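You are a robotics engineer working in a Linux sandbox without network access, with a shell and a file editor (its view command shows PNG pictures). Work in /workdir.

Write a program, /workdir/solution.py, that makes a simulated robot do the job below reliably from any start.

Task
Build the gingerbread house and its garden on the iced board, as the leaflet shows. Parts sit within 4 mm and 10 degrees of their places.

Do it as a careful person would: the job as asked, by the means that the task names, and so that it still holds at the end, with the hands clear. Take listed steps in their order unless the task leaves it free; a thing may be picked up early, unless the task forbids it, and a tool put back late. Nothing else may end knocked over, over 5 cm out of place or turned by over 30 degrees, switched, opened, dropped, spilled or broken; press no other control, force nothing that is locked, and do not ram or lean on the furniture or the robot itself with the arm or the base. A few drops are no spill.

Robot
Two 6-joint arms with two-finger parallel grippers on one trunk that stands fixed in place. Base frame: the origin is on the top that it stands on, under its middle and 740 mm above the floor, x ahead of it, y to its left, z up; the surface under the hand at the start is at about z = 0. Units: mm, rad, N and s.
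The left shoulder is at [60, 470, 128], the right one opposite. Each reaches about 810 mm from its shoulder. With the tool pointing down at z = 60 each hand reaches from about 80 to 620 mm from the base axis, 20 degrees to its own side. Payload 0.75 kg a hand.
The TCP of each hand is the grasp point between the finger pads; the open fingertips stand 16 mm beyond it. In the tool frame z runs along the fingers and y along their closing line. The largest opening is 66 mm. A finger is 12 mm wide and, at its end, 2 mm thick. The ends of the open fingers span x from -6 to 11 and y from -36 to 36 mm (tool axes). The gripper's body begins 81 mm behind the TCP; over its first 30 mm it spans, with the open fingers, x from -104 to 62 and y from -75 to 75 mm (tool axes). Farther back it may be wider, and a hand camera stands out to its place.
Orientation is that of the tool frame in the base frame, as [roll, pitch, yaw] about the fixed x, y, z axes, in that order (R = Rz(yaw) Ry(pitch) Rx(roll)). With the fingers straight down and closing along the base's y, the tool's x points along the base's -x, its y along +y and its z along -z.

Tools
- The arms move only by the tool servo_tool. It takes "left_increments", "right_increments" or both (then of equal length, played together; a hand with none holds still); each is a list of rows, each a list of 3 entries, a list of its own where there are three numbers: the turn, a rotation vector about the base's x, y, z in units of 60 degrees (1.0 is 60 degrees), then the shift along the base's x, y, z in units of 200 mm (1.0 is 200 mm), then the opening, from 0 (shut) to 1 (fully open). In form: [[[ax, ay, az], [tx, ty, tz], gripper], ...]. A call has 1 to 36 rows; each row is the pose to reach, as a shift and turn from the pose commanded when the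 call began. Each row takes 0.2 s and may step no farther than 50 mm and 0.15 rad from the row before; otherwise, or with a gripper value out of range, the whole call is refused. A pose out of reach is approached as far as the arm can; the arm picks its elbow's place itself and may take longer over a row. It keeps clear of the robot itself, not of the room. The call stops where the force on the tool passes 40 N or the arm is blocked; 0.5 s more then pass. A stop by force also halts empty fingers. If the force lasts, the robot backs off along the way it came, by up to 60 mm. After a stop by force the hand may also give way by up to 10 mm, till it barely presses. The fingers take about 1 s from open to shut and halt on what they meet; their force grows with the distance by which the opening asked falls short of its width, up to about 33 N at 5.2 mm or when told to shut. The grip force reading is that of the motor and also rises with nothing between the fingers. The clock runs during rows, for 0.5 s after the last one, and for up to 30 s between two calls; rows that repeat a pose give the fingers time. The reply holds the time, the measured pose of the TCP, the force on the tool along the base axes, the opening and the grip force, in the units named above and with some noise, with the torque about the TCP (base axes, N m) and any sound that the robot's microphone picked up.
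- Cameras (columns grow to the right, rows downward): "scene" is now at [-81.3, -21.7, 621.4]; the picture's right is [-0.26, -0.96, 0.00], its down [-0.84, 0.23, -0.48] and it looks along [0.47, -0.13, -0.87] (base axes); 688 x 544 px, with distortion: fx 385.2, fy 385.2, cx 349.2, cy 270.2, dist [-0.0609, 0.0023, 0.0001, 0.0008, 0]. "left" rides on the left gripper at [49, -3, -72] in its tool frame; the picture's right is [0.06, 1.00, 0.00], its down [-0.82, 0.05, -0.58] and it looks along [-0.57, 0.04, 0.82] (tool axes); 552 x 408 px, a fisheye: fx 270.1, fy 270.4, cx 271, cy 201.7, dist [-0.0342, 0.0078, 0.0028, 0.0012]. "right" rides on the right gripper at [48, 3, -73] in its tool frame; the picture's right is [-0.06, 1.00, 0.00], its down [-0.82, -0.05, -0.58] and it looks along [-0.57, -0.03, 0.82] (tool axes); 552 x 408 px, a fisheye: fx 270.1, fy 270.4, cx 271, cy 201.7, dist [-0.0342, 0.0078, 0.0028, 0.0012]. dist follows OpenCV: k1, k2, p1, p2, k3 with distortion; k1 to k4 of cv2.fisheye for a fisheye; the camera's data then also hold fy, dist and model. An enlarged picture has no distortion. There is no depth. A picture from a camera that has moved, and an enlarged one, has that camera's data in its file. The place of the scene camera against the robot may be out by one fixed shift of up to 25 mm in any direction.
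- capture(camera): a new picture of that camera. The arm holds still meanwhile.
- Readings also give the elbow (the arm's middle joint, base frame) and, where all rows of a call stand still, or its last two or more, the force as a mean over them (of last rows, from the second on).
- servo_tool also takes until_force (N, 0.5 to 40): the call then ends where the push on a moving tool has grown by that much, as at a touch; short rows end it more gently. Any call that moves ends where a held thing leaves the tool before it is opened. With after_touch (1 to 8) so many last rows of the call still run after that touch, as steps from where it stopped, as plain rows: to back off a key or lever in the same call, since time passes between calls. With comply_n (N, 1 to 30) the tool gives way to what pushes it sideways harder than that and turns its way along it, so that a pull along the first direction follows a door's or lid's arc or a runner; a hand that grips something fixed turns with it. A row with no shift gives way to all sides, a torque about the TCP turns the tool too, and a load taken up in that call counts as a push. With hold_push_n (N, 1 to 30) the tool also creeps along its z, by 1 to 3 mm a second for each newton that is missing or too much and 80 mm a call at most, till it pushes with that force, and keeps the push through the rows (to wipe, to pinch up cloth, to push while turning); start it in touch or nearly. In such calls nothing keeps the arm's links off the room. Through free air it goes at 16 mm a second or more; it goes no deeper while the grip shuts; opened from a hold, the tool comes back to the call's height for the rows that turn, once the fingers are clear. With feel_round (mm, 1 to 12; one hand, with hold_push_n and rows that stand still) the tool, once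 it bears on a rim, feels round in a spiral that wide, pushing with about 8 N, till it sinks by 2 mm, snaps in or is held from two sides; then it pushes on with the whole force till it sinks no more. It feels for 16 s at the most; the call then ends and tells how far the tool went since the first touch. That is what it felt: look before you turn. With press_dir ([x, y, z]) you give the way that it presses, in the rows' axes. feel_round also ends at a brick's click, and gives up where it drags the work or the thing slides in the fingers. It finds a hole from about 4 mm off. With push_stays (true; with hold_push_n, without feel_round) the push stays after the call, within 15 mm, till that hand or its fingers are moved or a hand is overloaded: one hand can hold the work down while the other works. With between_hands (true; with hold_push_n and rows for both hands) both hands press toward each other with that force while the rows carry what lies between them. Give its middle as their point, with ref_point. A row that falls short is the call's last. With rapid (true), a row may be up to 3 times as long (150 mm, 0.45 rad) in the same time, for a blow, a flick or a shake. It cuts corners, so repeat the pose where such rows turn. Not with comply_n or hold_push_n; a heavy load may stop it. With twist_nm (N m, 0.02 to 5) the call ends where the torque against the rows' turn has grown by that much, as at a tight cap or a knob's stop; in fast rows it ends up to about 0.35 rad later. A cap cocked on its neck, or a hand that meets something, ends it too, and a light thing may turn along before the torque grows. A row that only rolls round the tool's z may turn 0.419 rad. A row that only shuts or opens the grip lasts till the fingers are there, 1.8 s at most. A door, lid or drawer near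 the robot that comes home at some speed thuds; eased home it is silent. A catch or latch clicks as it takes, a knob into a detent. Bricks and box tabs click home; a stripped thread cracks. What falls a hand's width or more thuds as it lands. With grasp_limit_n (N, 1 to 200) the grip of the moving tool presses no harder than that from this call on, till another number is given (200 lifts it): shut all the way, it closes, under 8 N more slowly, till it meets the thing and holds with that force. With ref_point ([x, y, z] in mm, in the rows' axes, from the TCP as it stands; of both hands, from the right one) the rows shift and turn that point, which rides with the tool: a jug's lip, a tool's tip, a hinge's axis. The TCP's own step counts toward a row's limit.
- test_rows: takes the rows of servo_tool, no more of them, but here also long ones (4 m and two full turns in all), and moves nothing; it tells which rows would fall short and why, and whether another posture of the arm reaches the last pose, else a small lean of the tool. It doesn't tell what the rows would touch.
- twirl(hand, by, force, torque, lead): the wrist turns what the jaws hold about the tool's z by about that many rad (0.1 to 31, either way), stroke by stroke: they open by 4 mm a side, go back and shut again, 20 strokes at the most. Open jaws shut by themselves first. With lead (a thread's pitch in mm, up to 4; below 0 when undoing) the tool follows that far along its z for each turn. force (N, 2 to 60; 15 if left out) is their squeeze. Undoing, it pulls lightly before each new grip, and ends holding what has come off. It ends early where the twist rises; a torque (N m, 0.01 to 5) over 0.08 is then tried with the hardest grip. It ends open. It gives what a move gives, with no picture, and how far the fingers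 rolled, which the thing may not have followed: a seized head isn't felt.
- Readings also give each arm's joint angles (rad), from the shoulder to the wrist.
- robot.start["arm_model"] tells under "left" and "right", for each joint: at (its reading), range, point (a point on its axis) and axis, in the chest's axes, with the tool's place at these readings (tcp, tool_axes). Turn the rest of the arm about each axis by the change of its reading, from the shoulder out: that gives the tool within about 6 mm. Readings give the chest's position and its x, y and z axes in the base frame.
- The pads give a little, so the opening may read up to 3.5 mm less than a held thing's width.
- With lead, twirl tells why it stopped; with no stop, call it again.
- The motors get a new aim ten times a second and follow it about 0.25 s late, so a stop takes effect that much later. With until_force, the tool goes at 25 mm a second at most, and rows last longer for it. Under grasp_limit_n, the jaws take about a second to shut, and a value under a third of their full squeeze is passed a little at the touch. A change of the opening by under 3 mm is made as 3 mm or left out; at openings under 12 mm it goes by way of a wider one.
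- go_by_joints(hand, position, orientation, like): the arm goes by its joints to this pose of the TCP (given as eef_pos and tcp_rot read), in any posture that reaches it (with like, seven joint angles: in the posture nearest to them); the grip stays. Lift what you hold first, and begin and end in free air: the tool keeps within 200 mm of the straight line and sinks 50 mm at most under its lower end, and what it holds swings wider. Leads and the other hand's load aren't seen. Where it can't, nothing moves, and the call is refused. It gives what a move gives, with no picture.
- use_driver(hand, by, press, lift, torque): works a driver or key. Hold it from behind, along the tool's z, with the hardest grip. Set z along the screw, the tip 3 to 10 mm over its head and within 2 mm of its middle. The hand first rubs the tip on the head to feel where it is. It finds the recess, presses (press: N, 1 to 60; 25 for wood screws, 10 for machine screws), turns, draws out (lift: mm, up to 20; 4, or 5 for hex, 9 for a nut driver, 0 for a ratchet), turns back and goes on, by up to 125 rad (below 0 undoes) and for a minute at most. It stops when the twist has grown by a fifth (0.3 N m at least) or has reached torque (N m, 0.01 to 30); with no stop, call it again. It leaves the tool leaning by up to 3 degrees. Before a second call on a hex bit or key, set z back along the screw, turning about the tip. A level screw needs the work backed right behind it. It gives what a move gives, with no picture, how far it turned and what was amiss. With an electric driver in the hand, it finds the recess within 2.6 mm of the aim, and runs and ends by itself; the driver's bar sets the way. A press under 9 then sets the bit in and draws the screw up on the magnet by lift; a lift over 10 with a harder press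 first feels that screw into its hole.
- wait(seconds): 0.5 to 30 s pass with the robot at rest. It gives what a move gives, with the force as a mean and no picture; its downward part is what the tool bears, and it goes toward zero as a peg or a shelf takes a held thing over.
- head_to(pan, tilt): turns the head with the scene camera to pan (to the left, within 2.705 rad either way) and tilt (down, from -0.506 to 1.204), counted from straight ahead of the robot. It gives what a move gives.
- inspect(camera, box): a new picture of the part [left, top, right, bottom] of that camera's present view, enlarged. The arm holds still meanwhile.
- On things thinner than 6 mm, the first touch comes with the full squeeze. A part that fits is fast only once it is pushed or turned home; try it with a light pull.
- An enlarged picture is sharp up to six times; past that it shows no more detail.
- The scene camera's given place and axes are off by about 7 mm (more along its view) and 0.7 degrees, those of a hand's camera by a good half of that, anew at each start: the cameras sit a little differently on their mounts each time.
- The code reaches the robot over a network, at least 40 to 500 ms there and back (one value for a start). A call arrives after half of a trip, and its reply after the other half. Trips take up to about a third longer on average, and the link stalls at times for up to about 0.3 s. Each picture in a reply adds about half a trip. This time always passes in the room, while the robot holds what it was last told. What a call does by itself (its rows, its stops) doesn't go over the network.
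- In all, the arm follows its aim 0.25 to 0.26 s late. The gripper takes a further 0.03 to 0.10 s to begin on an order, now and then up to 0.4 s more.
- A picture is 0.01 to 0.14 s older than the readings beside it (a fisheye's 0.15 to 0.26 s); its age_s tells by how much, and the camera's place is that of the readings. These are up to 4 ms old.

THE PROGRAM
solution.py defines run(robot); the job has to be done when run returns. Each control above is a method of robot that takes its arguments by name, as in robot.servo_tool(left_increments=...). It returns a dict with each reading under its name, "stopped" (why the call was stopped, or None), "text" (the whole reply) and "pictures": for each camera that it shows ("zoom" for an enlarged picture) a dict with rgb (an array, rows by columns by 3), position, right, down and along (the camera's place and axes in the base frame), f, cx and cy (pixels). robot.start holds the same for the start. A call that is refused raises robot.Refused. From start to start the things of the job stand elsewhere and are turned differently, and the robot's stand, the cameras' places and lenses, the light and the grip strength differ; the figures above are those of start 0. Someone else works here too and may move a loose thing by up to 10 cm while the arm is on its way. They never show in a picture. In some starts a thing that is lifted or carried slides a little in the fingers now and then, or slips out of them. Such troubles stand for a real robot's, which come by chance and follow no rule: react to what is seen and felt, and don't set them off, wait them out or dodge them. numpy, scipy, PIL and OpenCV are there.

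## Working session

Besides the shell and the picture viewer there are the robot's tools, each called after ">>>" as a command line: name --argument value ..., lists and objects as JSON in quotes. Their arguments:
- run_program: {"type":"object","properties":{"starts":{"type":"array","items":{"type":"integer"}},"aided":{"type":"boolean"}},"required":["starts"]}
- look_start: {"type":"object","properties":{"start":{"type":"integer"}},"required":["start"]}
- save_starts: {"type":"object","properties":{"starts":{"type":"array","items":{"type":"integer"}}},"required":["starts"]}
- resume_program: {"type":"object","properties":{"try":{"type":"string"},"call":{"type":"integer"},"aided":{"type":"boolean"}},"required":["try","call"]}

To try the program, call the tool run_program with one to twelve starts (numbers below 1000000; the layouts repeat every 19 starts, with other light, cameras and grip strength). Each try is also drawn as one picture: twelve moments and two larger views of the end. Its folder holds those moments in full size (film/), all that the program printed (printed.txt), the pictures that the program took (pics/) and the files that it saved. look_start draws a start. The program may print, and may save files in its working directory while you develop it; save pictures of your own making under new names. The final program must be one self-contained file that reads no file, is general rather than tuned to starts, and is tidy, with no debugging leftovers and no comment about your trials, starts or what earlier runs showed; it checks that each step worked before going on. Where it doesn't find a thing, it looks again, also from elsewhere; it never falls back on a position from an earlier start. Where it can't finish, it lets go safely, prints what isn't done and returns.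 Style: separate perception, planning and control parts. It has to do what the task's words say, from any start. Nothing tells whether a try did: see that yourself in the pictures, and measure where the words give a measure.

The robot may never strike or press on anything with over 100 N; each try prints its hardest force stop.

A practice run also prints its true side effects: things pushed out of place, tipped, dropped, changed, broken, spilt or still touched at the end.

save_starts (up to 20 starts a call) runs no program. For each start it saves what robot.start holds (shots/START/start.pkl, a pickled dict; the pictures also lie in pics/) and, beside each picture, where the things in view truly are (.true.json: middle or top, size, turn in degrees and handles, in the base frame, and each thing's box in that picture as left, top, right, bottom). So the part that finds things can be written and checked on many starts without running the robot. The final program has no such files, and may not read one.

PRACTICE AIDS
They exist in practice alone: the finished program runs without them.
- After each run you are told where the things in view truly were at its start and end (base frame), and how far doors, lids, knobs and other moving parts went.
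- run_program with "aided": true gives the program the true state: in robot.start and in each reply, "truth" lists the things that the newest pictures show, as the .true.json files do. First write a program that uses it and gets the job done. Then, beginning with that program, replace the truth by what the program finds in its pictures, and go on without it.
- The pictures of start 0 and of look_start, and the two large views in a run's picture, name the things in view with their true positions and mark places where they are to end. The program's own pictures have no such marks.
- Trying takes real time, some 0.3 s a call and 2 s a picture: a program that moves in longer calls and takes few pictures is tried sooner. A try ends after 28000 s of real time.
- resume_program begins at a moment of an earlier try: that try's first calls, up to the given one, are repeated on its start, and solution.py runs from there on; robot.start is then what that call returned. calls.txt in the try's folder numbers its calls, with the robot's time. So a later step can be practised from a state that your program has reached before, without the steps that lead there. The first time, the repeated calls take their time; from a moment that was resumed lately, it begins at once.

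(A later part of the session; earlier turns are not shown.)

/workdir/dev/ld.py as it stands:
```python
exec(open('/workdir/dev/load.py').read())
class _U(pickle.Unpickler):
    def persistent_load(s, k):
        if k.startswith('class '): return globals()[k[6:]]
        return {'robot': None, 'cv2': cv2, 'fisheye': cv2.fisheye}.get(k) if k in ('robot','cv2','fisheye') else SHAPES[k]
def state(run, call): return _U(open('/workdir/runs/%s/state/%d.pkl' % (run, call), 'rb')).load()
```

>>> run_program --starts '[111,112,113,114,115,116,117,118,119,120,121,123]' --aided true

```text
start 111: the program ran to its end; ended at 1078 s after 643 calls; force stops 0; side effects: none; picture: runs/035_start111/film.png
truly, at the start (base frame, mm): iced cake board middle [370.0, -85.0, 11.0], turned -90.0 degrees; window gable middle [502.0, 160.0, 62.0], turned -94.0 degrees; door gable middle [460.0, 163.0, 62.0], turned -94.0 degrees; gingerbread wall middle [376.0, 169.0, 40.0], turned -94.0 degrees; gingerbread wall middle [418.0, 166.0, 40.0], turned -94.0 degrees; gingerbread roof middle [172.0, 34.0, 10.0], turned 157.0 degrees; gingerbread roof middle [239.0, 291.0, 10.0], turned -140.0 degrees; gingerbread chimney middle [643.0, 181.0, 20.0], turned -176.0 degrees; gingerbread tree middle [444.0, -302.0, 50.0], turned -92.0 degrees; gingerbread tree middle [486.0, -304.0, 50.0], turned -92.0 degrees; gingerbread man middle [402.0, -300.0, 44.0], turned -92.0 degrees; sugar snowman middle [185.0, -184.0, 24.0], turned 1.0 degrees; gingerbread fence middle [318.0, -297.0, 29.0], turned -92.0 degrees; gingerbread fence middle [360.0, -299.0, 29.0], turned -92.0 degrees; red gumdrop middle [278.0, -332.0, 9.0], turned -92.0 degrees; red gumdrop middle [189.0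, -75.0, 9.0], turned -2.0 degrees
truly, at the end (base frame, mm): iced cake board middle [370.0, -85.0, 11.0], turned -90.0 degrees; window gable middle [464.0, -86.0, 66.0], turned -90.0 degrees; door gable middle [376.0, -85.0, 66.0], turned -90.0 degrees; gingerbread wall middle [419.0, -42.0, 44.0], turned 0.0 degrees; gingerbread wall middle [419.0, -129.0, 44.0], turned -180.0 degrees; gingerbread roof middle [421.0, -125.0, 98.0], turned -91.0 degrees; gingerbread roof middle [420.0, -46.0, 98.0], turned -91.0 degrees; gingerbread chimney middle [420.0, -85.0, 135.0], turned 89.0 degrees; gingerbread tree middle [421.0, 15.0, 54.0], turned 90.0 degrees; gingerbread tree middle [421.0, -186.0, 54.0], turned -90.0 degrees; gingerbread man middle [328.0, 3.0, 48.0], turned -90.0 degrees; sugar snowman middle [328.0, -172.0, 38.0], turned -97.0 degrees; gingerbread fence middle [276.0, -172.0, 33.0], turned -90.0 degrees; gingerbread fence middle [276.0, 3.0, 33.0], turned 90.0 degrees; red gumdrop middle [343.0, -111.0, 23.0], turned 179.0 degrees; red gumdrop middle [343.0, -60.0, 23.0], turned -134.0 degrees
The house and its garden are built.
real 1949 s, robot calls 1658 s, cpu 183 s

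start 112: the program ran to its end; ended at 1298 s after 685 calls; force stops 0; side effects: none; picture: runs/035_start112/film.png
truly, at the start (base frame, mm): iced cake board middle [366.0, -23.0, 11.0], turned -90.0 degrees; window gable middle [504.0, 224.0, 62.0], turned -92.0 degrees; door gable middle [462.0, 225.0, 62.0], turned -92.0 degrees; gingerbread wall middle [378.0, 228.0, 40.0], turned -92.0 degrees; gingerbread wall middle [420.0, 227.0, 40.0], turned -92.0 degrees; gingerbread roof middle [167.0, 203.0, 10.0], turned 119.0 degrees; gingerbread roof middle [213.0, 350.0, 10.0], turned 63.0 degrees; gingerbread chimney middle [412.0, 393.0, 20.0], turned -94.0 degrees; gingerbread tree middle [458.0, -249.0, 50.0], turned -83.0 degrees; gingerbread tree middle [499.0, -244.0, 50.0], turned -83.0 degrees; gingerbread man middle [416.0, -255.0, 44.0], turned -83.0 degrees; sugar snowman middle [201.0, -114.0, 24.0], turned 30.0 degrees; gingerbread fence middle [333.0, -266.0, 29.0], turned -83.0 degrees; gingerbread fence middle [374.0, -260.0, 29.0], turned -83.0 degrees; red gumdrop middle [59.0, -214.0, 9.0], turned 25.0 degrees; red gumdrop middle [358.0, -341.0, 9.0], turned 4.0 degrees
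truly, at the end (base frame, mm): iced cake board middle [366.0, -23.0, 11.0], turned -90.0 degrees; window gable middle [459.0, -24.0, 66.0], turned -91.0 degrees; door gable middle [372.0, -23.0, 66.0], turned 89.0 degrees; gingerbread wall middle [415.0, 19.0, 44.0], turned 179.0 degrees; gingerbread wall middle [415.0, -66.0, 44.0], turned 180.0 degrees; gingerbread roof middle [418.0, 16.0, 98.0], turned 89.0 degrees; gingerbread roof middle [415.0, -63.0, 98.0], turned 89.0 degrees; gingerbread chimney middle [415.0, -24.0, 135.0], turned 89.0 degrees; gingerbread tree middle [418.0, 76.0, 54.0], turned -90.0 degrees; gingerbread tree middle [415.0, -124.0, 54.0], turned -91.0 degrees; gingerbread man middle [324.0, 65.0, 48.0], turned 89.0 degrees; sugar snowman middle [322.0, -109.0, 38.0], turned -146.0 degrees; gingerbread fence middle [272.0, 67.0, 33.0], turned 90.0 degrees; gingerbread fence middle [271.0, -110.0, 33.0], turned -90.0 degrees; red gumdrop middle [339.0, 3.0, 23.0], turned -133.0 degrees; red gumdrop middle [340.0, -50.0, 23.0], turned 180.0 degrees
The house and its garden are built.
real 2214 s, robot calls 1899 s, cpu 189 s

start 113: the program ran to its end; ended at 1106 s after 671 calls; force stops 0; side effects: none; picture: runs/035_start113/film.png
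truly, at the start (base frame, mm): iced cake board middle [364.0, -38.0, 11.0], turned -90.0 degrees; window gable middle [468.0, 225.0, 62.0], turned -87.0 degrees; door gable middle [426.0, 223.0, 62.0], turned -87.0 degrees; gingerbread wall middle [342.0, 219.0, 40.0], turned -87.0 degrees; gingerbread wall middle [384.0, 221.0, 40.0], turned -87.0 degrees; gingerbread roof middle [94.0, 118.0, 10.0], turned 172.0 degrees; gingerbread roof middle [262.0, 359.0, 10.0], turned -116.0 degrees; gingerbread chimney middle [556.0, 262.0, 20.0], turned -13.0 degrees; gingerbread tree middle [439.0, -243.0, 50.0], turned -91.0 degrees; gingerbread tree middle [481.0, -243.0, 50.0], turned -91.0 degrees; gingerbread man middle [397.0, -242.0, 44.0], turned -91.0 degrees; sugar snowman middle [129.0, -270.0, 24.0], turned 116.0 degrees; gingerbread fence middle [313.0, -240.0, 29.0], turned -91.0 degrees; gingerbread fence middle [355.0, -241.0, 29.0], turned -91.0 degrees; red gumdrop middle [200.0, -42.0, 9.0], turned 23.0 degrees; red gumdrop middle [208.0, -181.0, 9.0], turned -113.0 degrees
truly, at the end (base frame, mm): iced cake board middle [364.0, -38.0, 11.0], turned -90.0 degrees; window gable middle [457.0, -39.0, 66.0], turned -90.0 degrees; door gable middle [371.0, -38.0, 66.0], turned -90.0 degrees; gingerbread wall middle [414.0, 4.0, 44.0], turned 0.0 degrees; gingerbread wall middle [414.0, -83.0, 44.0], turned 0.0 degrees; gingerbread roof middle [415.0, -78.0, 98.0], turned -91.0 degrees; gingerbread roof middle [415.0, 1.0, 98.0], turned -91.0 degrees; gingerbread chimney middle [415.0, -39.0, 135.0], turned -91.0 degrees; gingerbread tree middle [414.0, -140.0, 54.0], turned -90.0 degrees; gingerbread tree middle [414.0, 61.0, 54.0], turned -90.0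 degrees; gingerbread man middle [322.0, 49.0, 48.0], turned 91.0 degrees; sugar snowman middle [322.0, -126.0, 38.0], turned -103.0 degrees; gingerbread fence middle [270.0, -126.0, 33.0], turned -90.0 degrees; gingerbread fence middle [270.0, 51.0, 33.0], turned -90.0 degrees; red gumdrop middle [337.0, -13.0, 23.0], turned -157.0 degrees; red gumdrop middle [338.0, -65.0, 23.0], turned 115.0 degrees
left green gumdrop: the green gumdrop isn't where it was
The house and its garden are built.
real 2075 s, robot calls 1756 s, cpu 200 s

start 114: the program ran to its end; ended at 1133 s after 681 calls; force stops 0; side effects: none; picture: runs/035_start114/film.png
truly, at the start (base frame, mm): iced cake board middle [342.0, -131.0, 11.0], turned 87.0 degrees; window gable middle [491.0, 106.0, 62.0], turned -94.0 degrees; door gable middle [450.0, 109.0, 62.0], turned -94.0 degrees; gingerbread wall middle [366.0, 116.0, 40.0], turned -94.0 degrees; gingerbread wall middle [408.0, 112.0, 40.0], turned -94.0 degrees; gingerbread roof middle [262.0, 96.0, 10.0], turned -104.0 degrees; gingerbread roof middle [193.0, 260.0, 10.0], turned -89.0 degrees; gingerbread chimney middle [97.0, 31.0, 20.0], turned 159.0 degrees; gingerbread tree middle [432.0, -331.0, 50.0], turned -95.0 degrees; gingerbread tree middle [474.0, -335.0, 50.0], turned -95.0 degrees; gingerbread man middle [391.0, -328.0, 44.0], turned -95.0 degrees; sugar snowman middle [138.0, -251.0, 24.0], turned -139.0 degrees; gingerbread fence middle [307.0, -321.0, 29.0], turned -95.0 degrees; gingerbread fence middle [349.0, -325.0, 29.0], turned -95.0 degrees; red gumdrop middle [212.0, -531.0, 9.0], turned -11.0 degrees; red gumdrop middle [179.0, -83.0, 9.0], turned -99.0 degrees
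truly, at the end (base frame, mm): iced cake board middle [342.0, -131.0, 11.0], turned 87.0 degrees; window gable middle [248.0, -127.0, 66.0], turned -93.0 degrees; door gable middle [335.0, -131.0, 66.0], turned -92.0 degrees; gingerbread wall middle [291.0, -172.0, 44.0], turned -3.0 degrees; gingerbread wall middle [295.0, -85.0, 44.0], turned -2.0 degrees; gingerbread roof middle [290.0, -169.0, 98.0], turned 88.0 degrees; gingerbread roof middle [293.0, -89.0, 98.0], turned -92.0 degrees; gingerbread chimney middle [292.0, -129.0, 135.0], turned -92.0 degrees; gingerbread tree middle [287.0, -229.0, 54.0], turned -93.0 degrees; gingerbread tree middle [296.0, -27.0, 54.0], turned 87.0 degrees; gingerbread man middle [380.0, -220.0, 48.0], turned -93.0 degrees; sugar snowman middle [388.0, -45.0, 38.0], turned -134.0 degrees; gingerbread fence middle [440.0, -47.0, 33.0], turned 87.0 degrees; gingerbread fence middle [432.0, -224.0, 33.0], turned -93.0 degrees; red gumdrop middle [368.0, -158.0, 23.0], turned -49.0 degrees; yellow gumdrop middle [403.0, -108.0, 23.0], turned -81.0 degrees
snowman: the snowman isn't where it was
The house and its garden are built.
real 2066 s, robot calls 1753 s, cpu 182 s

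start 115: the program ran to its end; ended at 1214 s after 656 calls; force stops 0; side effects: none; picture: runs/035_start115/film.png
truly, at the start (base frame, mm): iced cake board middle [398.0, -47.0, 11.0], turned -90.0 degrees; window gable middle [483.0, 204.0, 62.0], turned -78.0 degrees; door gable middle [442.0, 195.0, 62.0], turned -78.0 degrees; gingerbread wall middle [360.0, 177.0, 40.0], turned -78.0 degrees; gingerbread wall middle [401.0, 186.0, 40.0], turned -78.0 degrees; gingerbread roof middle [191.0, -132.0, 10.0], turned 154.0 degrees; gingerbread roof middle [181.0, 314.0, 10.0], turned -61.0 degrees; gingerbread chimney middle [121.0, 200.0, 20.0], turned -14.0 degrees; gingerbread tree middle [433.0, -241.0, 50.0], turned -88.0 degrees; gingerbread tree middle [475.0, -240.0, 50.0], turned -88.0 degrees; gingerbread man middle [391.0, -243.0, 44.0], turned -88.0 degrees; sugar snowman middle [266.0, -324.0, 24.0], turned -36.0 degrees; gingerbread fence middle [307.0, -245.0, 29.0], turned -88.0 degrees; gingerbread fence middle [349.0, -244.0, 29.0], turned -88.0 degrees; red gumdrop middle [138.0, -349.0, 9.0], turned -56.0 degrees; red gumdrop middle [214.0, 50.0, 9.0], turned 180.0 degrees
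truly, at the end (base frame, mm): iced cake board middle [398.0, -47.0, 11.0], turned -90.0 degrees; window gable middle [491.0, -47.0, 66.0], turned -90.0 degrees; door gable middle [404.0, -48.0, 66.0], turned -90.0 degrees; gingerbread wall middle [447.0, -4.0, 44.0], turned 180.0 degrees; gingerbread wall middle [448.0, -91.0, 44.0], turned 1.0 degrees; gingerbread roof middle [448.0, -87.0, 98.0], turned -90.0 degrees; gingerbread roof middle [448.0, -8.0, 98.0], turned -90.0 degrees; gingerbread chimney middle [449.0, -48.0, 135.0], turned 90.0 degrees; gingerbread tree middle [448.0, -149.0, 54.0], turned -90.0 degrees; gingerbread tree middle [449.0, 53.0, 54.0], turned -90.0 degrees; gingerbread man middle [356.0, 41.0, 48.0], turned 90.0 degrees; sugar snowman middle [355.0, -136.0, 38.0], turned -125.0 degrees; gingerbread fence middle [305.0, -136.0, 33.0], turned -90.0 degrees; gingerbread fence middle [304.0, 41.0, 33.0], turned 90.0 degrees; red gumdrop middle [374.0, -73.0, 23.0], turned 82.0 degrees; red gumdrop middle [372.0, -22.0, 23.0], turned 28.0 degrees
The house and its garden are built.
real 2167 s, robot calls 1835 s, cpu 183 s

start 116: the program ran to its end; ended at 1219 s after 768 calls; force stops 0; side effects: none; picture: runs/035_start116/film.png
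truly, at the start (base frame, mm): iced cake board middle [194.0, -145.0, 11.0], turned -93.0 degrees; window gable middle [463.0, 84.0, 62.0], turned -84.0 degrees; door gable middle [422.0, 79.0, 62.0], turned -84.0 degrees; gingerbread wall middle [338.0, 70.0, 40.0], turned -84.0 degrees; gingerbread wall middle [380.0, 75.0, 40.0], turned -84.0 degrees; gingerbread roof middle [413.0, 237.0, 10.0], turned -5.0 degrees; gingerbread roof middle [78.0, 129.0, 10.0], turned -86.0 degrees; gingerbread chimney middle [293.0, 258.0, 20.0], turned -70.0 degrees; gingerbread tree middle [459.0, -352.0, 50.0], turned -96.0 degrees; gingerbread tree middle [501.0, -356.0, 50.0], turned -96.0 degrees; gingerbread man middle [418.0, -347.0, 44.0], turned -96.0 degrees; sugar snowman middle [436.0, -206.0, 24.0], turned 97.0 degrees; gingerbread fence middle [334.0, -338.0, 29.0], turned -96.0 degrees; gingerbread fence middle [376.0, -343.0, 29.0], turned -96.0 degrees; red gumdrop middle [182.0, -319.0, 9.0], turned -10.0 degrees; red gumdrop middle [422.0, -58.0, 9.0], turned -92.0 degrees
truly, at the end (base frame, mm): iced cake board middle [217.0, -147.0, 11.0], turned -93.0 degrees; window gable middle [311.0, -153.0, 66.0], turned -94.0 degrees; door gable middle [224.0, -147.0, 66.0], turned -94.0 degrees; gingerbread wall middle [269.0, -106.0, 44.0], turned 177.0 degrees; gingerbread wall middle [264.0, -193.0, 44.0], turned 177.0 degrees; gingerbread roof middle [269.0, -110.0, 98.0], turned 86.0 degrees; gingerbread roof middle [266.0, -190.0, 98.0], turned 86.0 degrees; gingerbread chimney middle [267.0, -150.0, 135.0], turned 86.0 degrees; gingerbread tree middle [274.0, -49.0, 54.0], turned 87.0 degrees; gingerbread tree middle [261.0, -251.0, 54.0], turned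 -93.0 degrees; gingerbread man middle [181.0, -56.0, 48.0], turned -94.0 degrees; sugar snowman middle [169.0, -233.0, 38.0], turned -66.0 degrees; gingerbread fence middle [118.0, -229.0, 33.0], turned -92.0 degrees; gingerbread fence middle [129.0, -54.0, 33.0], turned 87.0 degrees; red gumdrop middle [192.0, -120.0, 23.0], turned -152.0 degrees; red gumdrop middle [189.0, -171.0, 23.0], turned 161.0 degrees
The house and its garden are built.
real 2244 s, robot calls 1929 s, cpu 198 s

start 117: the program ran to its end; ended at 1109 s after 684 calls; force stops 0; side effects: none; picture: runs/035_start117/film.png
truly, at the start (base frame, mm): iced cake board middle [391.0, -44.0, 11.0], turned -89.0 degrees; window gable middle [491.0, 224.0, 62.0], turned -97.0 degrees; door gable middle [449.0, 230.0, 62.0], turned -97.0 degrees; gingerbread wall middle [366.0, 240.0, 40.0], turned -97.0 degrees; gingerbread wall middle [407.0, 235.0, 40.0], turned -97.0 degrees; gingerbread roof middle [376.0, 380.0, 10.0], turned 107.0 degrees; gingerbread roof middle [199.0, 347.0, 10.0], turned 160.0 degrees; gingerbread tree middle [462.0, -269.0, 50.0], turned -89.0 degrees; gingerbread tree middle [504.0, -268.0, 50.0], turned -89.0 degrees; gingerbread man middle [420.0, -270.0, 44.0], turned -89.0 degrees; sugar snowman middle [219.0, -222.0, 24.0], turned -90.0 degrees; gingerbread fence middle [336.0, -271.0, 29.0], turned -89.0 degrees; gingerbread fence middle [378.0, -270.0, 29.0], turned -89.0 degrees; red gumdrop middle [153.0, -86.0, 9.0], turned 67.0 degrees; red gumdrop middle [200.0, -392.0, 9.0], turned 78.0 degrees; yellow gumdrop middle [106.0, -276.0, 9.0], turned -25.0 degrees
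truly, at the end (base frame, mm): iced cake board middle [391.0, -44.0, 11.0], turned -89.0 degrees; window gable middle [484.0, -44.0, 66.0], turned -89.0 degrees; door gable middle [397.0, -45.0, 66.0], turned -90.0 degrees; gingerbread wall middle [440.0, -1.0, 44.0], turned 1.0 degrees; gingerbread wall middle [441.0, -87.0, 44.0], turned 1.0 degrees; gingerbread roof middle [441.0, -5.0, 98.0], turned 90.0 degrees; gingerbread roof middle [442.0, -84.0, 98.0], turned -90.0 degrees; gingerbread chimney middle [441.0, -44.0, 135.0], turned 90.0 degrees; gingerbread tree middle [441.0, -145.0, 54.0], turned -90.0 degrees; gingerbread tree middle [440.0, 57.0, 54.0], turned -90.0 degrees; gingerbread man middle [348.0, 42.0, 48.0], turned 91.0 degrees; sugar snowman middle [350.0, -133.0, 38.0], turned 179.0 degrees; gingerbread fence middle [298.0, -133.0, 33.0], turned -89.0 degrees; gingerbread fence middle [296.0, 42.0, 33.0], turned 91.0 degrees; red gumdrop middle [364.0, -19.0, 23.0], turned -123.0 degrees; red gumdrop middle [365.0, -69.0, 23.0], turned -153.0 degrees
The house and its garden are built.
real 2100 s, robot calls 1754 s, cpu 200 s

start 118: the program ran to its end; ended at 1087 s after 662 calls; force stops 0; side effects: none; picture: runs/035_start118/film.png
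truly, at the start (base frame, mm): iced cake board middle [358.0, -37.0, 11.0], turned -89.0 degrees; window gable middle [490.0, 249.0, 62.0], turned -76.0 degrees; door gable middle [449.0, 239.0, 62.0], turned -76.0 degrees; gingerbread wall middle [367.0, 218.0, 40.0], turned -76.0 degrees; gingerbread wall middle [408.0, 229.0, 40.0], turned -76.0 degrees; gingerbread roof middle [128.0, 112.0, 10.0], turned -178.0 degrees; gingerbread roof middle [136.0, 300.0, 10.0], turned 150.0 degrees; gingerbread chimney middle [295.0, 199.0, 20.0], turned -1.0 degrees; gingerbread tree middle [460.0, -235.0, 50.0], turned -90.0 degrees; gingerbread tree middle [502.0, -235.0, 50.0], turned -90.0 degrees; gingerbread man middle [418.0, -235.0, 44.0], turned -90.0 degrees; sugar snowman middle [152.0, -325.0, 24.0], turned 146.0 degrees; gingerbread fence middle [334.0, -235.0, 29.0], turned -90.0 degrees; gingerbread fence middle [376.0, -235.0, 29.0], turned -90.0 degrees; red gumdrop middle [389.0, -391.0, 9.0], turned -17.0 degrees; red gumdrop middle [426.0, -330.0, 9.0], turned 17.0 degrees
truly, at the end (base frame, mm): iced cake board middle [358.0, -37.0, 11.0], turned -89.0 degrees; window gable middle [451.0, -36.0, 66.0], turned -89.0 degrees; door gable middle [365.0, -37.0, 66.0], turned 91.0 degrees; gingerbread wall middle [407.0, 7.0, 44.0], turned -179.0 degrees; gingerbread wall middle [408.0, -81.0, 44.0], turned 1.0 degrees; gingerbread roof middle [409.0, -76.0, 98.0], turned -89.0 degrees; gingerbread roof middle [407.0, 3.0, 98.0], turned 91.0 degrees; gingerbread chimney middle [408.0, -37.0, 135.0], turned 91.0 degrees; gingerbread tree middle [407.0, 64.0, 54.0], turned -89.0 degrees; gingerbread tree middle [410.0, -137.0, 54.0], turned -90.0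 degrees; gingerbread man middle [315.0, 51.0, 48.0], turned 91.0 degrees; sugar snowman middle [318.0, -125.0, 38.0], turned -112.0 degrees; gingerbread fence middle [263.0, 51.0, 33.0], turned -89.0 degrees; gingerbread fence middle [264.0, -126.0, 33.0], turned -89.0 degrees; red gumdrop middle [332.0, -63.0, 23.0], turned 127.0 degrees; red gumdrop middle [331.0, -12.0, 23.0], turned -115.0 degrees
The house and its garden are built.
real 2015 s, robot calls 1709 s, cpu 180 s

start 119: the program ran to its end; ended at 1299 s after 673 calls; force stops 0; side effects: none; picture: runs/035_start119/film.png
truly, at the start (base frame, mm): iced cake board middle [391.0, -83.0, 11.0], turned -87.0 degrees; window gable middle [488.0, 159.0, 62.0], turned -82.0 degrees; door gable middle [446.0, 153.0, 62.0], turned -82.0 degrees; gingerbread wall middle [363.0, 141.0, 40.0], turned -82.0 degrees; gingerbread wall middle [404.0, 147.0, 40.0], turned -82.0 degrees; gingerbread roof middle [150.0, 84.0, 10.0], turned -174.0 degrees; gingerbread roof middle [381.0, 317.0, 10.0], turned 14.0 degrees; gingerbread chimney middle [275.0, 141.0, 20.0], turned 140.0 degrees; gingerbread tree middle [431.0, -287.0, 50.0], turned -92.0 degrees; gingerbread tree middle [473.0, -289.0, 50.0], turned -92.0 degrees; gingerbread man middle [390.0, -285.0, 44.0], turned -92.0 degrees; sugar snowman middle [308.0, -381.0, 24.0], turned -6.0 degrees; gingerbread fence middle [306.0, -282.0, 29.0], turned -92.0 degrees; gingerbread fence middle [348.0, -283.0, 29.0], turned -92.0 degrees; red gumdrop middle [199.0, -24.0, 9.0], turned 21.0 degrees; red gumdrop middle [226.0, -74.0, 9.0], turned -62.0 degrees
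truly, at the end (base frame, mm): iced cake board middle [391.0, -83.0, 11.0], turned -87.0 degrees; window gable middle [484.0, -78.0, 66.0], turned -87.0 degrees; door gable middle [398.0, -84.0, 66.0], turned -87.0 degrees; gingerbread wall middle [438.0, -38.0, 44.0], turned -177.0 degrees; gingerbread wall middle [442.0, -125.0, 44.0], turned -177.0 degrees; gingerbread roof middle [443.0, -121.0, 98.0], turned -86.0 degrees; gingerbread roof middle [439.0, -42.0, 98.0], turned 94.0 degrees; gingerbread chimney middle [440.0, -81.0, 135.0], turned -86.0 degrees; gingerbread tree middle [446.0, -182.0, 54.0], turned -88.0 degrees; gingerbread tree middle [436.0, 20.0, 54.0], turned -87.0 degrees; gingerbread man middle [345.0, 1.0, 48.0], turned -87.0 degrees; sugar snowman middle [354.0, -173.0, 38.0], turned 33.0 degrees; gingerbread fence middle [292.0, -1.0, 33.0], turned -87.0 degrees; gingerbread fence middle [303.0, -176.0, 33.0], turned -87.0 degrees; red gumdrop middle [363.0, -59.0, 23.0], turned -82.0 degrees; red gumdrop middle [365.0, -111.0, 23.0], turned 98.0 degrees
left wall: the wall has slid in the fingers
snowman: the snowman isn't where it was
The house and its garden are built.
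real 2274 s, robot calls 1930 s, cpu 215 s

start 120: the program ran to its end; ended at 1442 s after 689 calls; force stops 0; side effects: none; picture: runs/035_start120/film.png
truly, at the start (base frame, mm): iced cake board middle [376.0, -37.0, 11.0], turned -86.0 degrees; window gable middle [452.0, 223.0, 62.0], turned -101.0 degrees; door gable middle [411.0, 231.0, 62.0], turned -101.0 degrees; gingerbread wall middle [328.0, 246.0, 40.0], turned -101.0 degrees; gingerbread wall middle [370.0, 238.0, 40.0], turned -101.0 degrees; gingerbread roof middle [125.0, 68.0, 10.0], turned 96.0 degrees; gingerbread roof middle [222.0, 318.0, 10.0], turned -15.0 degrees; gingerbread chimney middle [478.0, 357.0, 20.0], turned 60.0 degrees; gingerbread tree middle [460.0, -235.0, 50.0], turned -90.0 degrees; gingerbread tree middle [502.0, -235.0, 50.0], turned -90.0 degrees; gingerbread man middle [418.0, -235.0, 44.0], turned -90.0 degrees; sugar snowman middle [154.0, -144.0, 24.0], turned -167.0 degrees; gingerbread fence middle [334.0, -235.0, 29.0], turned -90.0 degrees; gingerbread fence middle [376.0, -235.0, 29.0], turned -90.0 degrees; red gumdrop middle [134.0, -316.0, 9.0], turned -133.0 degrees; red gumdrop middle [213.0, -107.0, 9.0], turned -100.0 degrees
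truly, at the end (base frame, mm): iced cake board middle [376.0, -37.0, 11.0], turned -86.0 degrees; window gable middle [469.0, -30.0, 66.0], turned 94.0 degrees; door gable middle [384.0, -36.0, 66.0], turned 94.0 degrees; gingerbread wall middle [423.0, 11.0, 44.0], turned -176.0 degrees; gingerbread wall middle [429.0, -76.0, 44.0], turned -176.0 degrees; gingerbread roof middle [429.0, -73.0, 98.0], turned -86.0 degrees; gingerbread roof middle [424.0, 6.0, 98.0], turned -86.0 degrees; gingerbread chimney middle [427.0, -33.0, 135.0], turned -86.0 degrees; gingerbread tree middle [420.0, 67.0, 54.0], turned -86.0 degrees; gingerbread tree middle [434.0, -134.0, 54.0], turned -87.0 degrees; gingerbread man middle [329.0, 48.0, 48.0], turned 94.0 degrees; sugar snowman middle [341.0, -127.0, 38.0], turned 32.0 degrees; gingerbread fence middle [276.0, 45.0, 33.0], turned -86.0 degrees; gingerbread fence middle [288.0, -131.0, 33.0], turned -86.0 degrees; red gumdrop middle [351.0, -65.0, 23.0], turned 46.0 degrees; red gumdrop middle [348.0, -13.0, 23.0], turned 75.0 degrees
door gable: the door gable has slid in the fingers
left roof: the roof isn't where it was
The house and its garden are built.
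real 2431 s, robot calls 2083 s, cpu 216 s

start 121: the program ran to its end; ended at 1432 s after 714 calls; force stops 0; side effects: none; picture: runs/035_start121/film.png
truly, at the start (base frame, mm): iced cake board middle [369.0, 20.0, 11.0], turned -93.0 degrees; window gable middle [414.0, 292.0, 62.0], turned -73.0 degrees; door gable middle [373.0, 281.0, 62.0], turned -73.0 degrees; gingerbread wall middle [293.0, 257.0, 40.0], turned -73.0 degrees; gingerbread wall middle [333.0, 269.0, 40.0], turned -73.0 degrees; gingerbread roof middle [130.0, 97.0, 10.0], turned -4.0 degrees; gingerbread roof middle [76.0, 247.0, 10.0], turned -31.0 degrees; gingerbread chimney middle [266.0, 457.0, 20.0], turned 19.0 degrees; gingerbread tree middle [406.0, -216.0, 50.0], turned -95.0 degrees; gingerbread tree middle [448.0, -220.0, 50.0], turned -95.0 degrees; gingerbread man middle [364.0, -213.0, 44.0], turned -95.0 degrees; sugar snowman middle [114.0, -42.0, 24.0], turned -115.0 degrees; gingerbread fence middle [281.0, -206.0, 29.0], turned -95.0 degrees; gingerbread fence middle [323.0, -209.0, 29.0], turned -95.0 degrees; red gumdrop middle [217.0, -131.0, 9.0], turned 85.0 degrees; red gumdrop middle [331.0, -337.0, 9.0], turned -45.0 degrees
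truly, at the end (base frame, mm): iced cake board middle [369.0, 20.0, 11.0], turned -93.0 degrees; window gable middle [462.0, 14.0, 66.0], turned -94.0 degrees; door gable middle [371.0, 19.0, 66.0], turned -93.0 degrees; gingerbread wall middle [420.0, 60.0, 44.0], turned 177.0 degrees; gingerbread wall middle [415.0, -27.0, 44.0], turned -4.0 degrees; gingerbread roof middle [419.0, 56.0, 98.0], turned -93.0 degrees; gingerbread roof middle [418.0, -23.0, 98.0], turned 87.0 degrees; gingerbread chimney middle [421.0, 16.0, 135.0], turned -93.0 degrees; gingerbread tree middle [424.0, 118.0, 54.0], turned 87.0 degrees; gingerbread tree middle [413.0, -84.0, 54.0], turned -94.0 degrees; gingerbread man middle [332.0, 110.0, 48.0], turned 87.0 degrees; sugar snowman middle [322.0, -65.0, 38.0], turned 81.0 degrees; gingerbread fence middle [280.0, 114.0, 33.0], turned 87.0 degrees; gingerbread fence middle [270.0, -63.0, 33.0], turned -93.0 degrees; red gumdrop middle [344.0, 47.0, 23.0], turned -138.0 degrees; red gumdrop middle [342.0, -4.0, 23.0], turned 77.0 degrees
left roof: the roof isn't where it was
door gable: the door gable can't be brought there
door gable: the door gable can't be brought there
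door gable: the door gable can't be brought there
Not done: door gable
real 2394 s, robot calls 2084 s, cpu 194 s

start 123: the program ran to its end; ended at 1265 s after 769 calls; force stops 0; side effects: none; picture: runs/035_start123/film.png
truly, at the start (base frame, mm): iced cake board middle [209.0, -47.0, 11.0], turned -91.0 degrees; window gable middle [493.0, 217.0, 62.0], turned -97.0 degrees; door gable middle [451.0, 222.0, 62.0], turned -97.0 degrees; gingerbread wall middle [368.0, 232.0, 40.0], turned -97.0 degrees; gingerbread wall middle [409.0, 227.0, 40.0], turned -97.0 degrees; gingerbread roof middle [240.0, 159.0, 10.0], turned -101.0 degrees; gingerbread roof middle [255.0, 323.0, 10.0], turned -114.0 degrees; gingerbread chimney middle [449.0, 370.0, 20.0], turned -7.0 degrees; gingerbread tree middle [460.0, -235.0, 50.0], turned -90.0 degrees; gingerbread tree middle [502.0, -235.0, 50.0], turned -90.0 degrees; gingerbread man middle [418.0, -235.0, 44.0], turned -90.0 degrees; sugar snowman middle [432.0, -24.0, 24.0], turned 88.0 degrees; gingerbread fence middle [334.0, -235.0, 29.0], turned -90.0 degrees; gingerbread fence middle [376.0, -235.0, 29.0], turned -90.0 degrees; red gumdrop middle [354.0, 26.0, 9.0], turned -7.0 degrees; red gumdrop middle [287.0, -302.0, 9.0], turned -15.0 degrees
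truly, at the end (base frame, mm): iced cake board middle [231.0, -43.0, 11.0], turned -91.0 degrees; window gable middle [325.0, -45.0, 66.0], turned -91.0 degrees; door gable middle [239.0, -43.0, 66.0], turned -91.0 degrees; gingerbread wall middle [281.0, -1.0, 44.0], turned 179.0 degrees; gingerbread wall middle [280.0, -87.0, 44.0], turned 0.0 degrees; gingerbread roof middle [280.0, -83.0, 98.0], turned 89.0 degrees; gingerbread roof middle [283.0, -4.0, 98.0], turned -91.0 degrees; gingerbread chimney middle [279.0, -44.0, 135.0], turned -91.0 degrees; gingerbread tree middle [283.0, 57.0, 54.0], turned -91.0 degrees; gingerbread tree middle [279.0, -145.0, 54.0], turned -91.0 degrees; gingerbread man middle [190.0, 45.0, 48.0], turned -91.0 degrees; sugar snowman middle [189.0, -132.0, 38.0], turned 13.0 degrees; gingerbread fence middle [138.0, 47.0, 33.0], turned 89.0 degrees; gingerbread fence middle [136.0, -131.0, 33.0], turned -90.0 degrees; red gumdrop middle [204.0, -69.0, 23.0], turned -20.0 degrees; red gumdrop middle [206.0, -17.0, 23.0], turned -153.0 degrees
The house and its garden are built.
real 2297 s, robot calls 1953 s, cpu 218 s
```

```bash
cd /workdir; python dev/chk.py '035_*'; python dev/drag.py '035_*'; grep -v seek runs/035_start121/log.txt | grep -n -i "door gable\|PRINT\|!!" | cut -c1-210
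```

```text
035_start111 left red gumdrop 1.6 | left tree 1.4 | right roof 1.4 | right red gumdrop 1.2 tilt 0
035_start112 snowman 2.9 | left tree 2.8 | left roof 2.1 | left fence 2.1 tilt 0
035_start113 chimney 2.1 | left tree 2.0 | right wall 1.7 | left wall 1.7 tilt 0
035_start114 left red gumdrop 1.6 | left roof 1.5 | right tree 1.5 | right roof 1.3 tilt 0
035_start115 right red gumdrop 2.1 | chimney 2.1 | right fence 1.5 | snowman 1.5 tilt 0
035_start116 left tree 1.8 | right roof 1.7 | man 1.7 | snowman 1.5 tilt 0
035_start117 right tree 2.0 | right roof 1.8 | window gable 1.7 | right red gumdrop 1.7 tilt 0
035_start118 left fence 1.8 | right fence 1.8 | right wall 1.4 | chimney 1.2 tilt 0
035_start119 man 1.8 | right red gumdrop 1.7 | right roof 1.5 | door gable 1.4 tilt 0
035_start120 chimney 2.0 | door gable 1.6 | left wall 1.5 | right wall 1.3 tilt 0
035_start121 door gable 4.5 | chimney 3.2 | left roof 2.2 | right roof 1.7 tilt 5
035_start123 snowman 2.4 | right fence 1.8 | left roof 1.6 | door gable 1.5 tilt 0
35_start113 chimney tilt 31 close [0. 1. 0.] w -2.9 low [-1.3  1.3  2.9] [ 2. -0.  4.] [1. 4. 2.] [0. 2. 1.]
{'window gable': (np.int64(0), 12), 'wall': (np.int64(0), 24), 'door gable': (np.int64(0), 12), 'roof': (np.int64(0), 25), 'chimney': (np.int64(1), 12), 'tree': (np.int64(0), 24), 'snowman': (np.int64(0), 12), 'man': (np.int64(0), 12), 'red gumdrop': (np.int64(0), 24), 'fence': (np.int64(0), 24)}
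95: 566 c165 step door gable
96: 567 c165 plan door gable left seat 0.00 [-3.  -0.  95.   3.1  0.   0. ] 40
97: 571 c166 confirm door gable True [-0.1  0.5 -0.   0.4  0.  -0. ] #62 363/373
98: 580 c169 locate door gable True [ 0.2 -1.5  0.  -0.7  0.  -0.1] corr [-0.  -0.3  0.   0.1  0.   0. ] #63 129/132 ERR [ 0.1 -2.5 -0.9] tilt 0/0
100: 584 c171 gripped door gable 6.00 6.80 [ 0.2  0.4  0.7 -0.3  0.1  0.1]
102: 602 c176 locate door gable True [-0.3  0.7  0.   0.5 -0.2 -0. ] corr [ 0.   0.3  0.3  0.3 -0.1 -0.1] #65 94/97 | 316/318 0/0 40/40 ERR [-0.3  0.3 -0.7] tilt 1/0
104: 616 c180 locate door gable True [ 0.  -0.3  0.1 -0.2 -0.1  0. ] corr [-0.   0.2  0.6  0.3 -0.2 -0. ] #67 116/117 | 335/344 0/0 28/28 ERR [ 0.3  0.1 -1.1] tilt 1/1
106: 621 c181 hovering door gable [-0.  -0.9 -0.7 -0.2 -0.  -0.2]
107: 624 c182 lowered door gable [-0.3 -0.2 -4.3 -0.2  0.1  0. ]
108: 626 c183 lowered door gable [-0.6 -0.1 -0.6 -0.   0.2  0.1]
110: 636 c188 locate door gable True [-0.4 -0.   0.1  0.4  0.1  0. ] corr [ 0.   0.2  0.2  0.3 -0.3 -0. ] #69 152/154 | 355/365 0/0 35/35 ERR [-0.1  0.3 -0.9] tilt 0/0
111: 636 c188 placed door gable [-0.4 -0.   0.1  0.4  0.1  0. ]
116: 650 c192 agreement door gable 0.84 inf
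117: 653 c193 confirm door gable True [-0.   0.3  0.   0.3  0.   0.1] #72 350/363
124:     PRINT left roof: the roof isn't where it was
148: 817 c239 agreement door gable 0.85 inf
149: 820 c240 confirm door gable True [-0.1  0.3 -0.   0.2  0.1  0.3] #88 264/275
171: 922 c271 agreement door gable 0.89 inf
172: 925 c272 confirm door gable True [-0.2  0.6 -0.   5.  -0.  -0.3] #99 180/227
175: 929 c273 step door gable
176:     PRINT door gable: the door gable can't be brought there
177: 934 c274 step door gable
178:     PRINT door gable: the door gable can't be brought there
179: 937 c275 step door gable
180:     PRINT door gable: the door gable can't be brought there
198:1015 c305 agreement door gable 0.86 inf
199:1019 c306 confirm door gable True [ 1.4  0.  -0.1  0.9 -0.  -0.1] #109 251/296
219:1103 c335 agreement door gable 0.85 inf
220:1105 c336 confirm door gable True [ 0.2 -0.1  0.  -0.2 -0.   0. ] #119 253/293
247:1328 c382 agreement door gable 0.85 inf
248:1332 c383 confirm door gable True [ 0.2 -0.2 -0.   0.   0.1 -0. ] #132 249/290
268:1421 c411 agreement door gable 0.86 inf
269:1425 c412 confirm door gable True [-0.1  0.1  0.   0.  -0.1 -0. ] #142 252/295
289:1514 c439 agreement door gable 0.86 inf
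290:1516 c440 confirm door gable True [ 0.1 -0.   0.  -0.1 -0.1  0. ] #152 252/292
310:1609 c466 agreement door gable 0.85 inf
311:1613 c467 confirm door gable True [-0.   0.1  0.  -0.1  0.2 -0.1] #162 248/291
331:1707 c494 agreement door gable 0.86 inf
332:1711 c495 confirm door gable True [-0.   0.   0.  -0.1  0.1  0. ] #172 244/285
352:1795 c521 agreement door gable 0.86 inf
353:1800 c522 confirm door gable True [ 0.   0.1  0.  -0.1 -0.   0. ] #182 241/281
379:1896 c556 agreement door gable 0.86 inf
380:1898 c557 confirm door gable True [-0.1 -0.   0.  -0.2  0.  -0. ] #194 241/284
400:1981 c583 agreement door gable 0.86 inf
401:1985 c584 confirm door gable True [-0.  -0.   0.  -0.1 -0.   0. ] #204 242/287
484:2356 c698 agreement door gable 0.88 inf
485:2359 c699 confirm door gable True [ 0.1 -0.1  0.  -0.6  0.  -0. ] #244 224/264
516:     PRINT Not done: door gable
517:     PRINT real 2394 s, robot calls 2084 s, cpu 194 s
```

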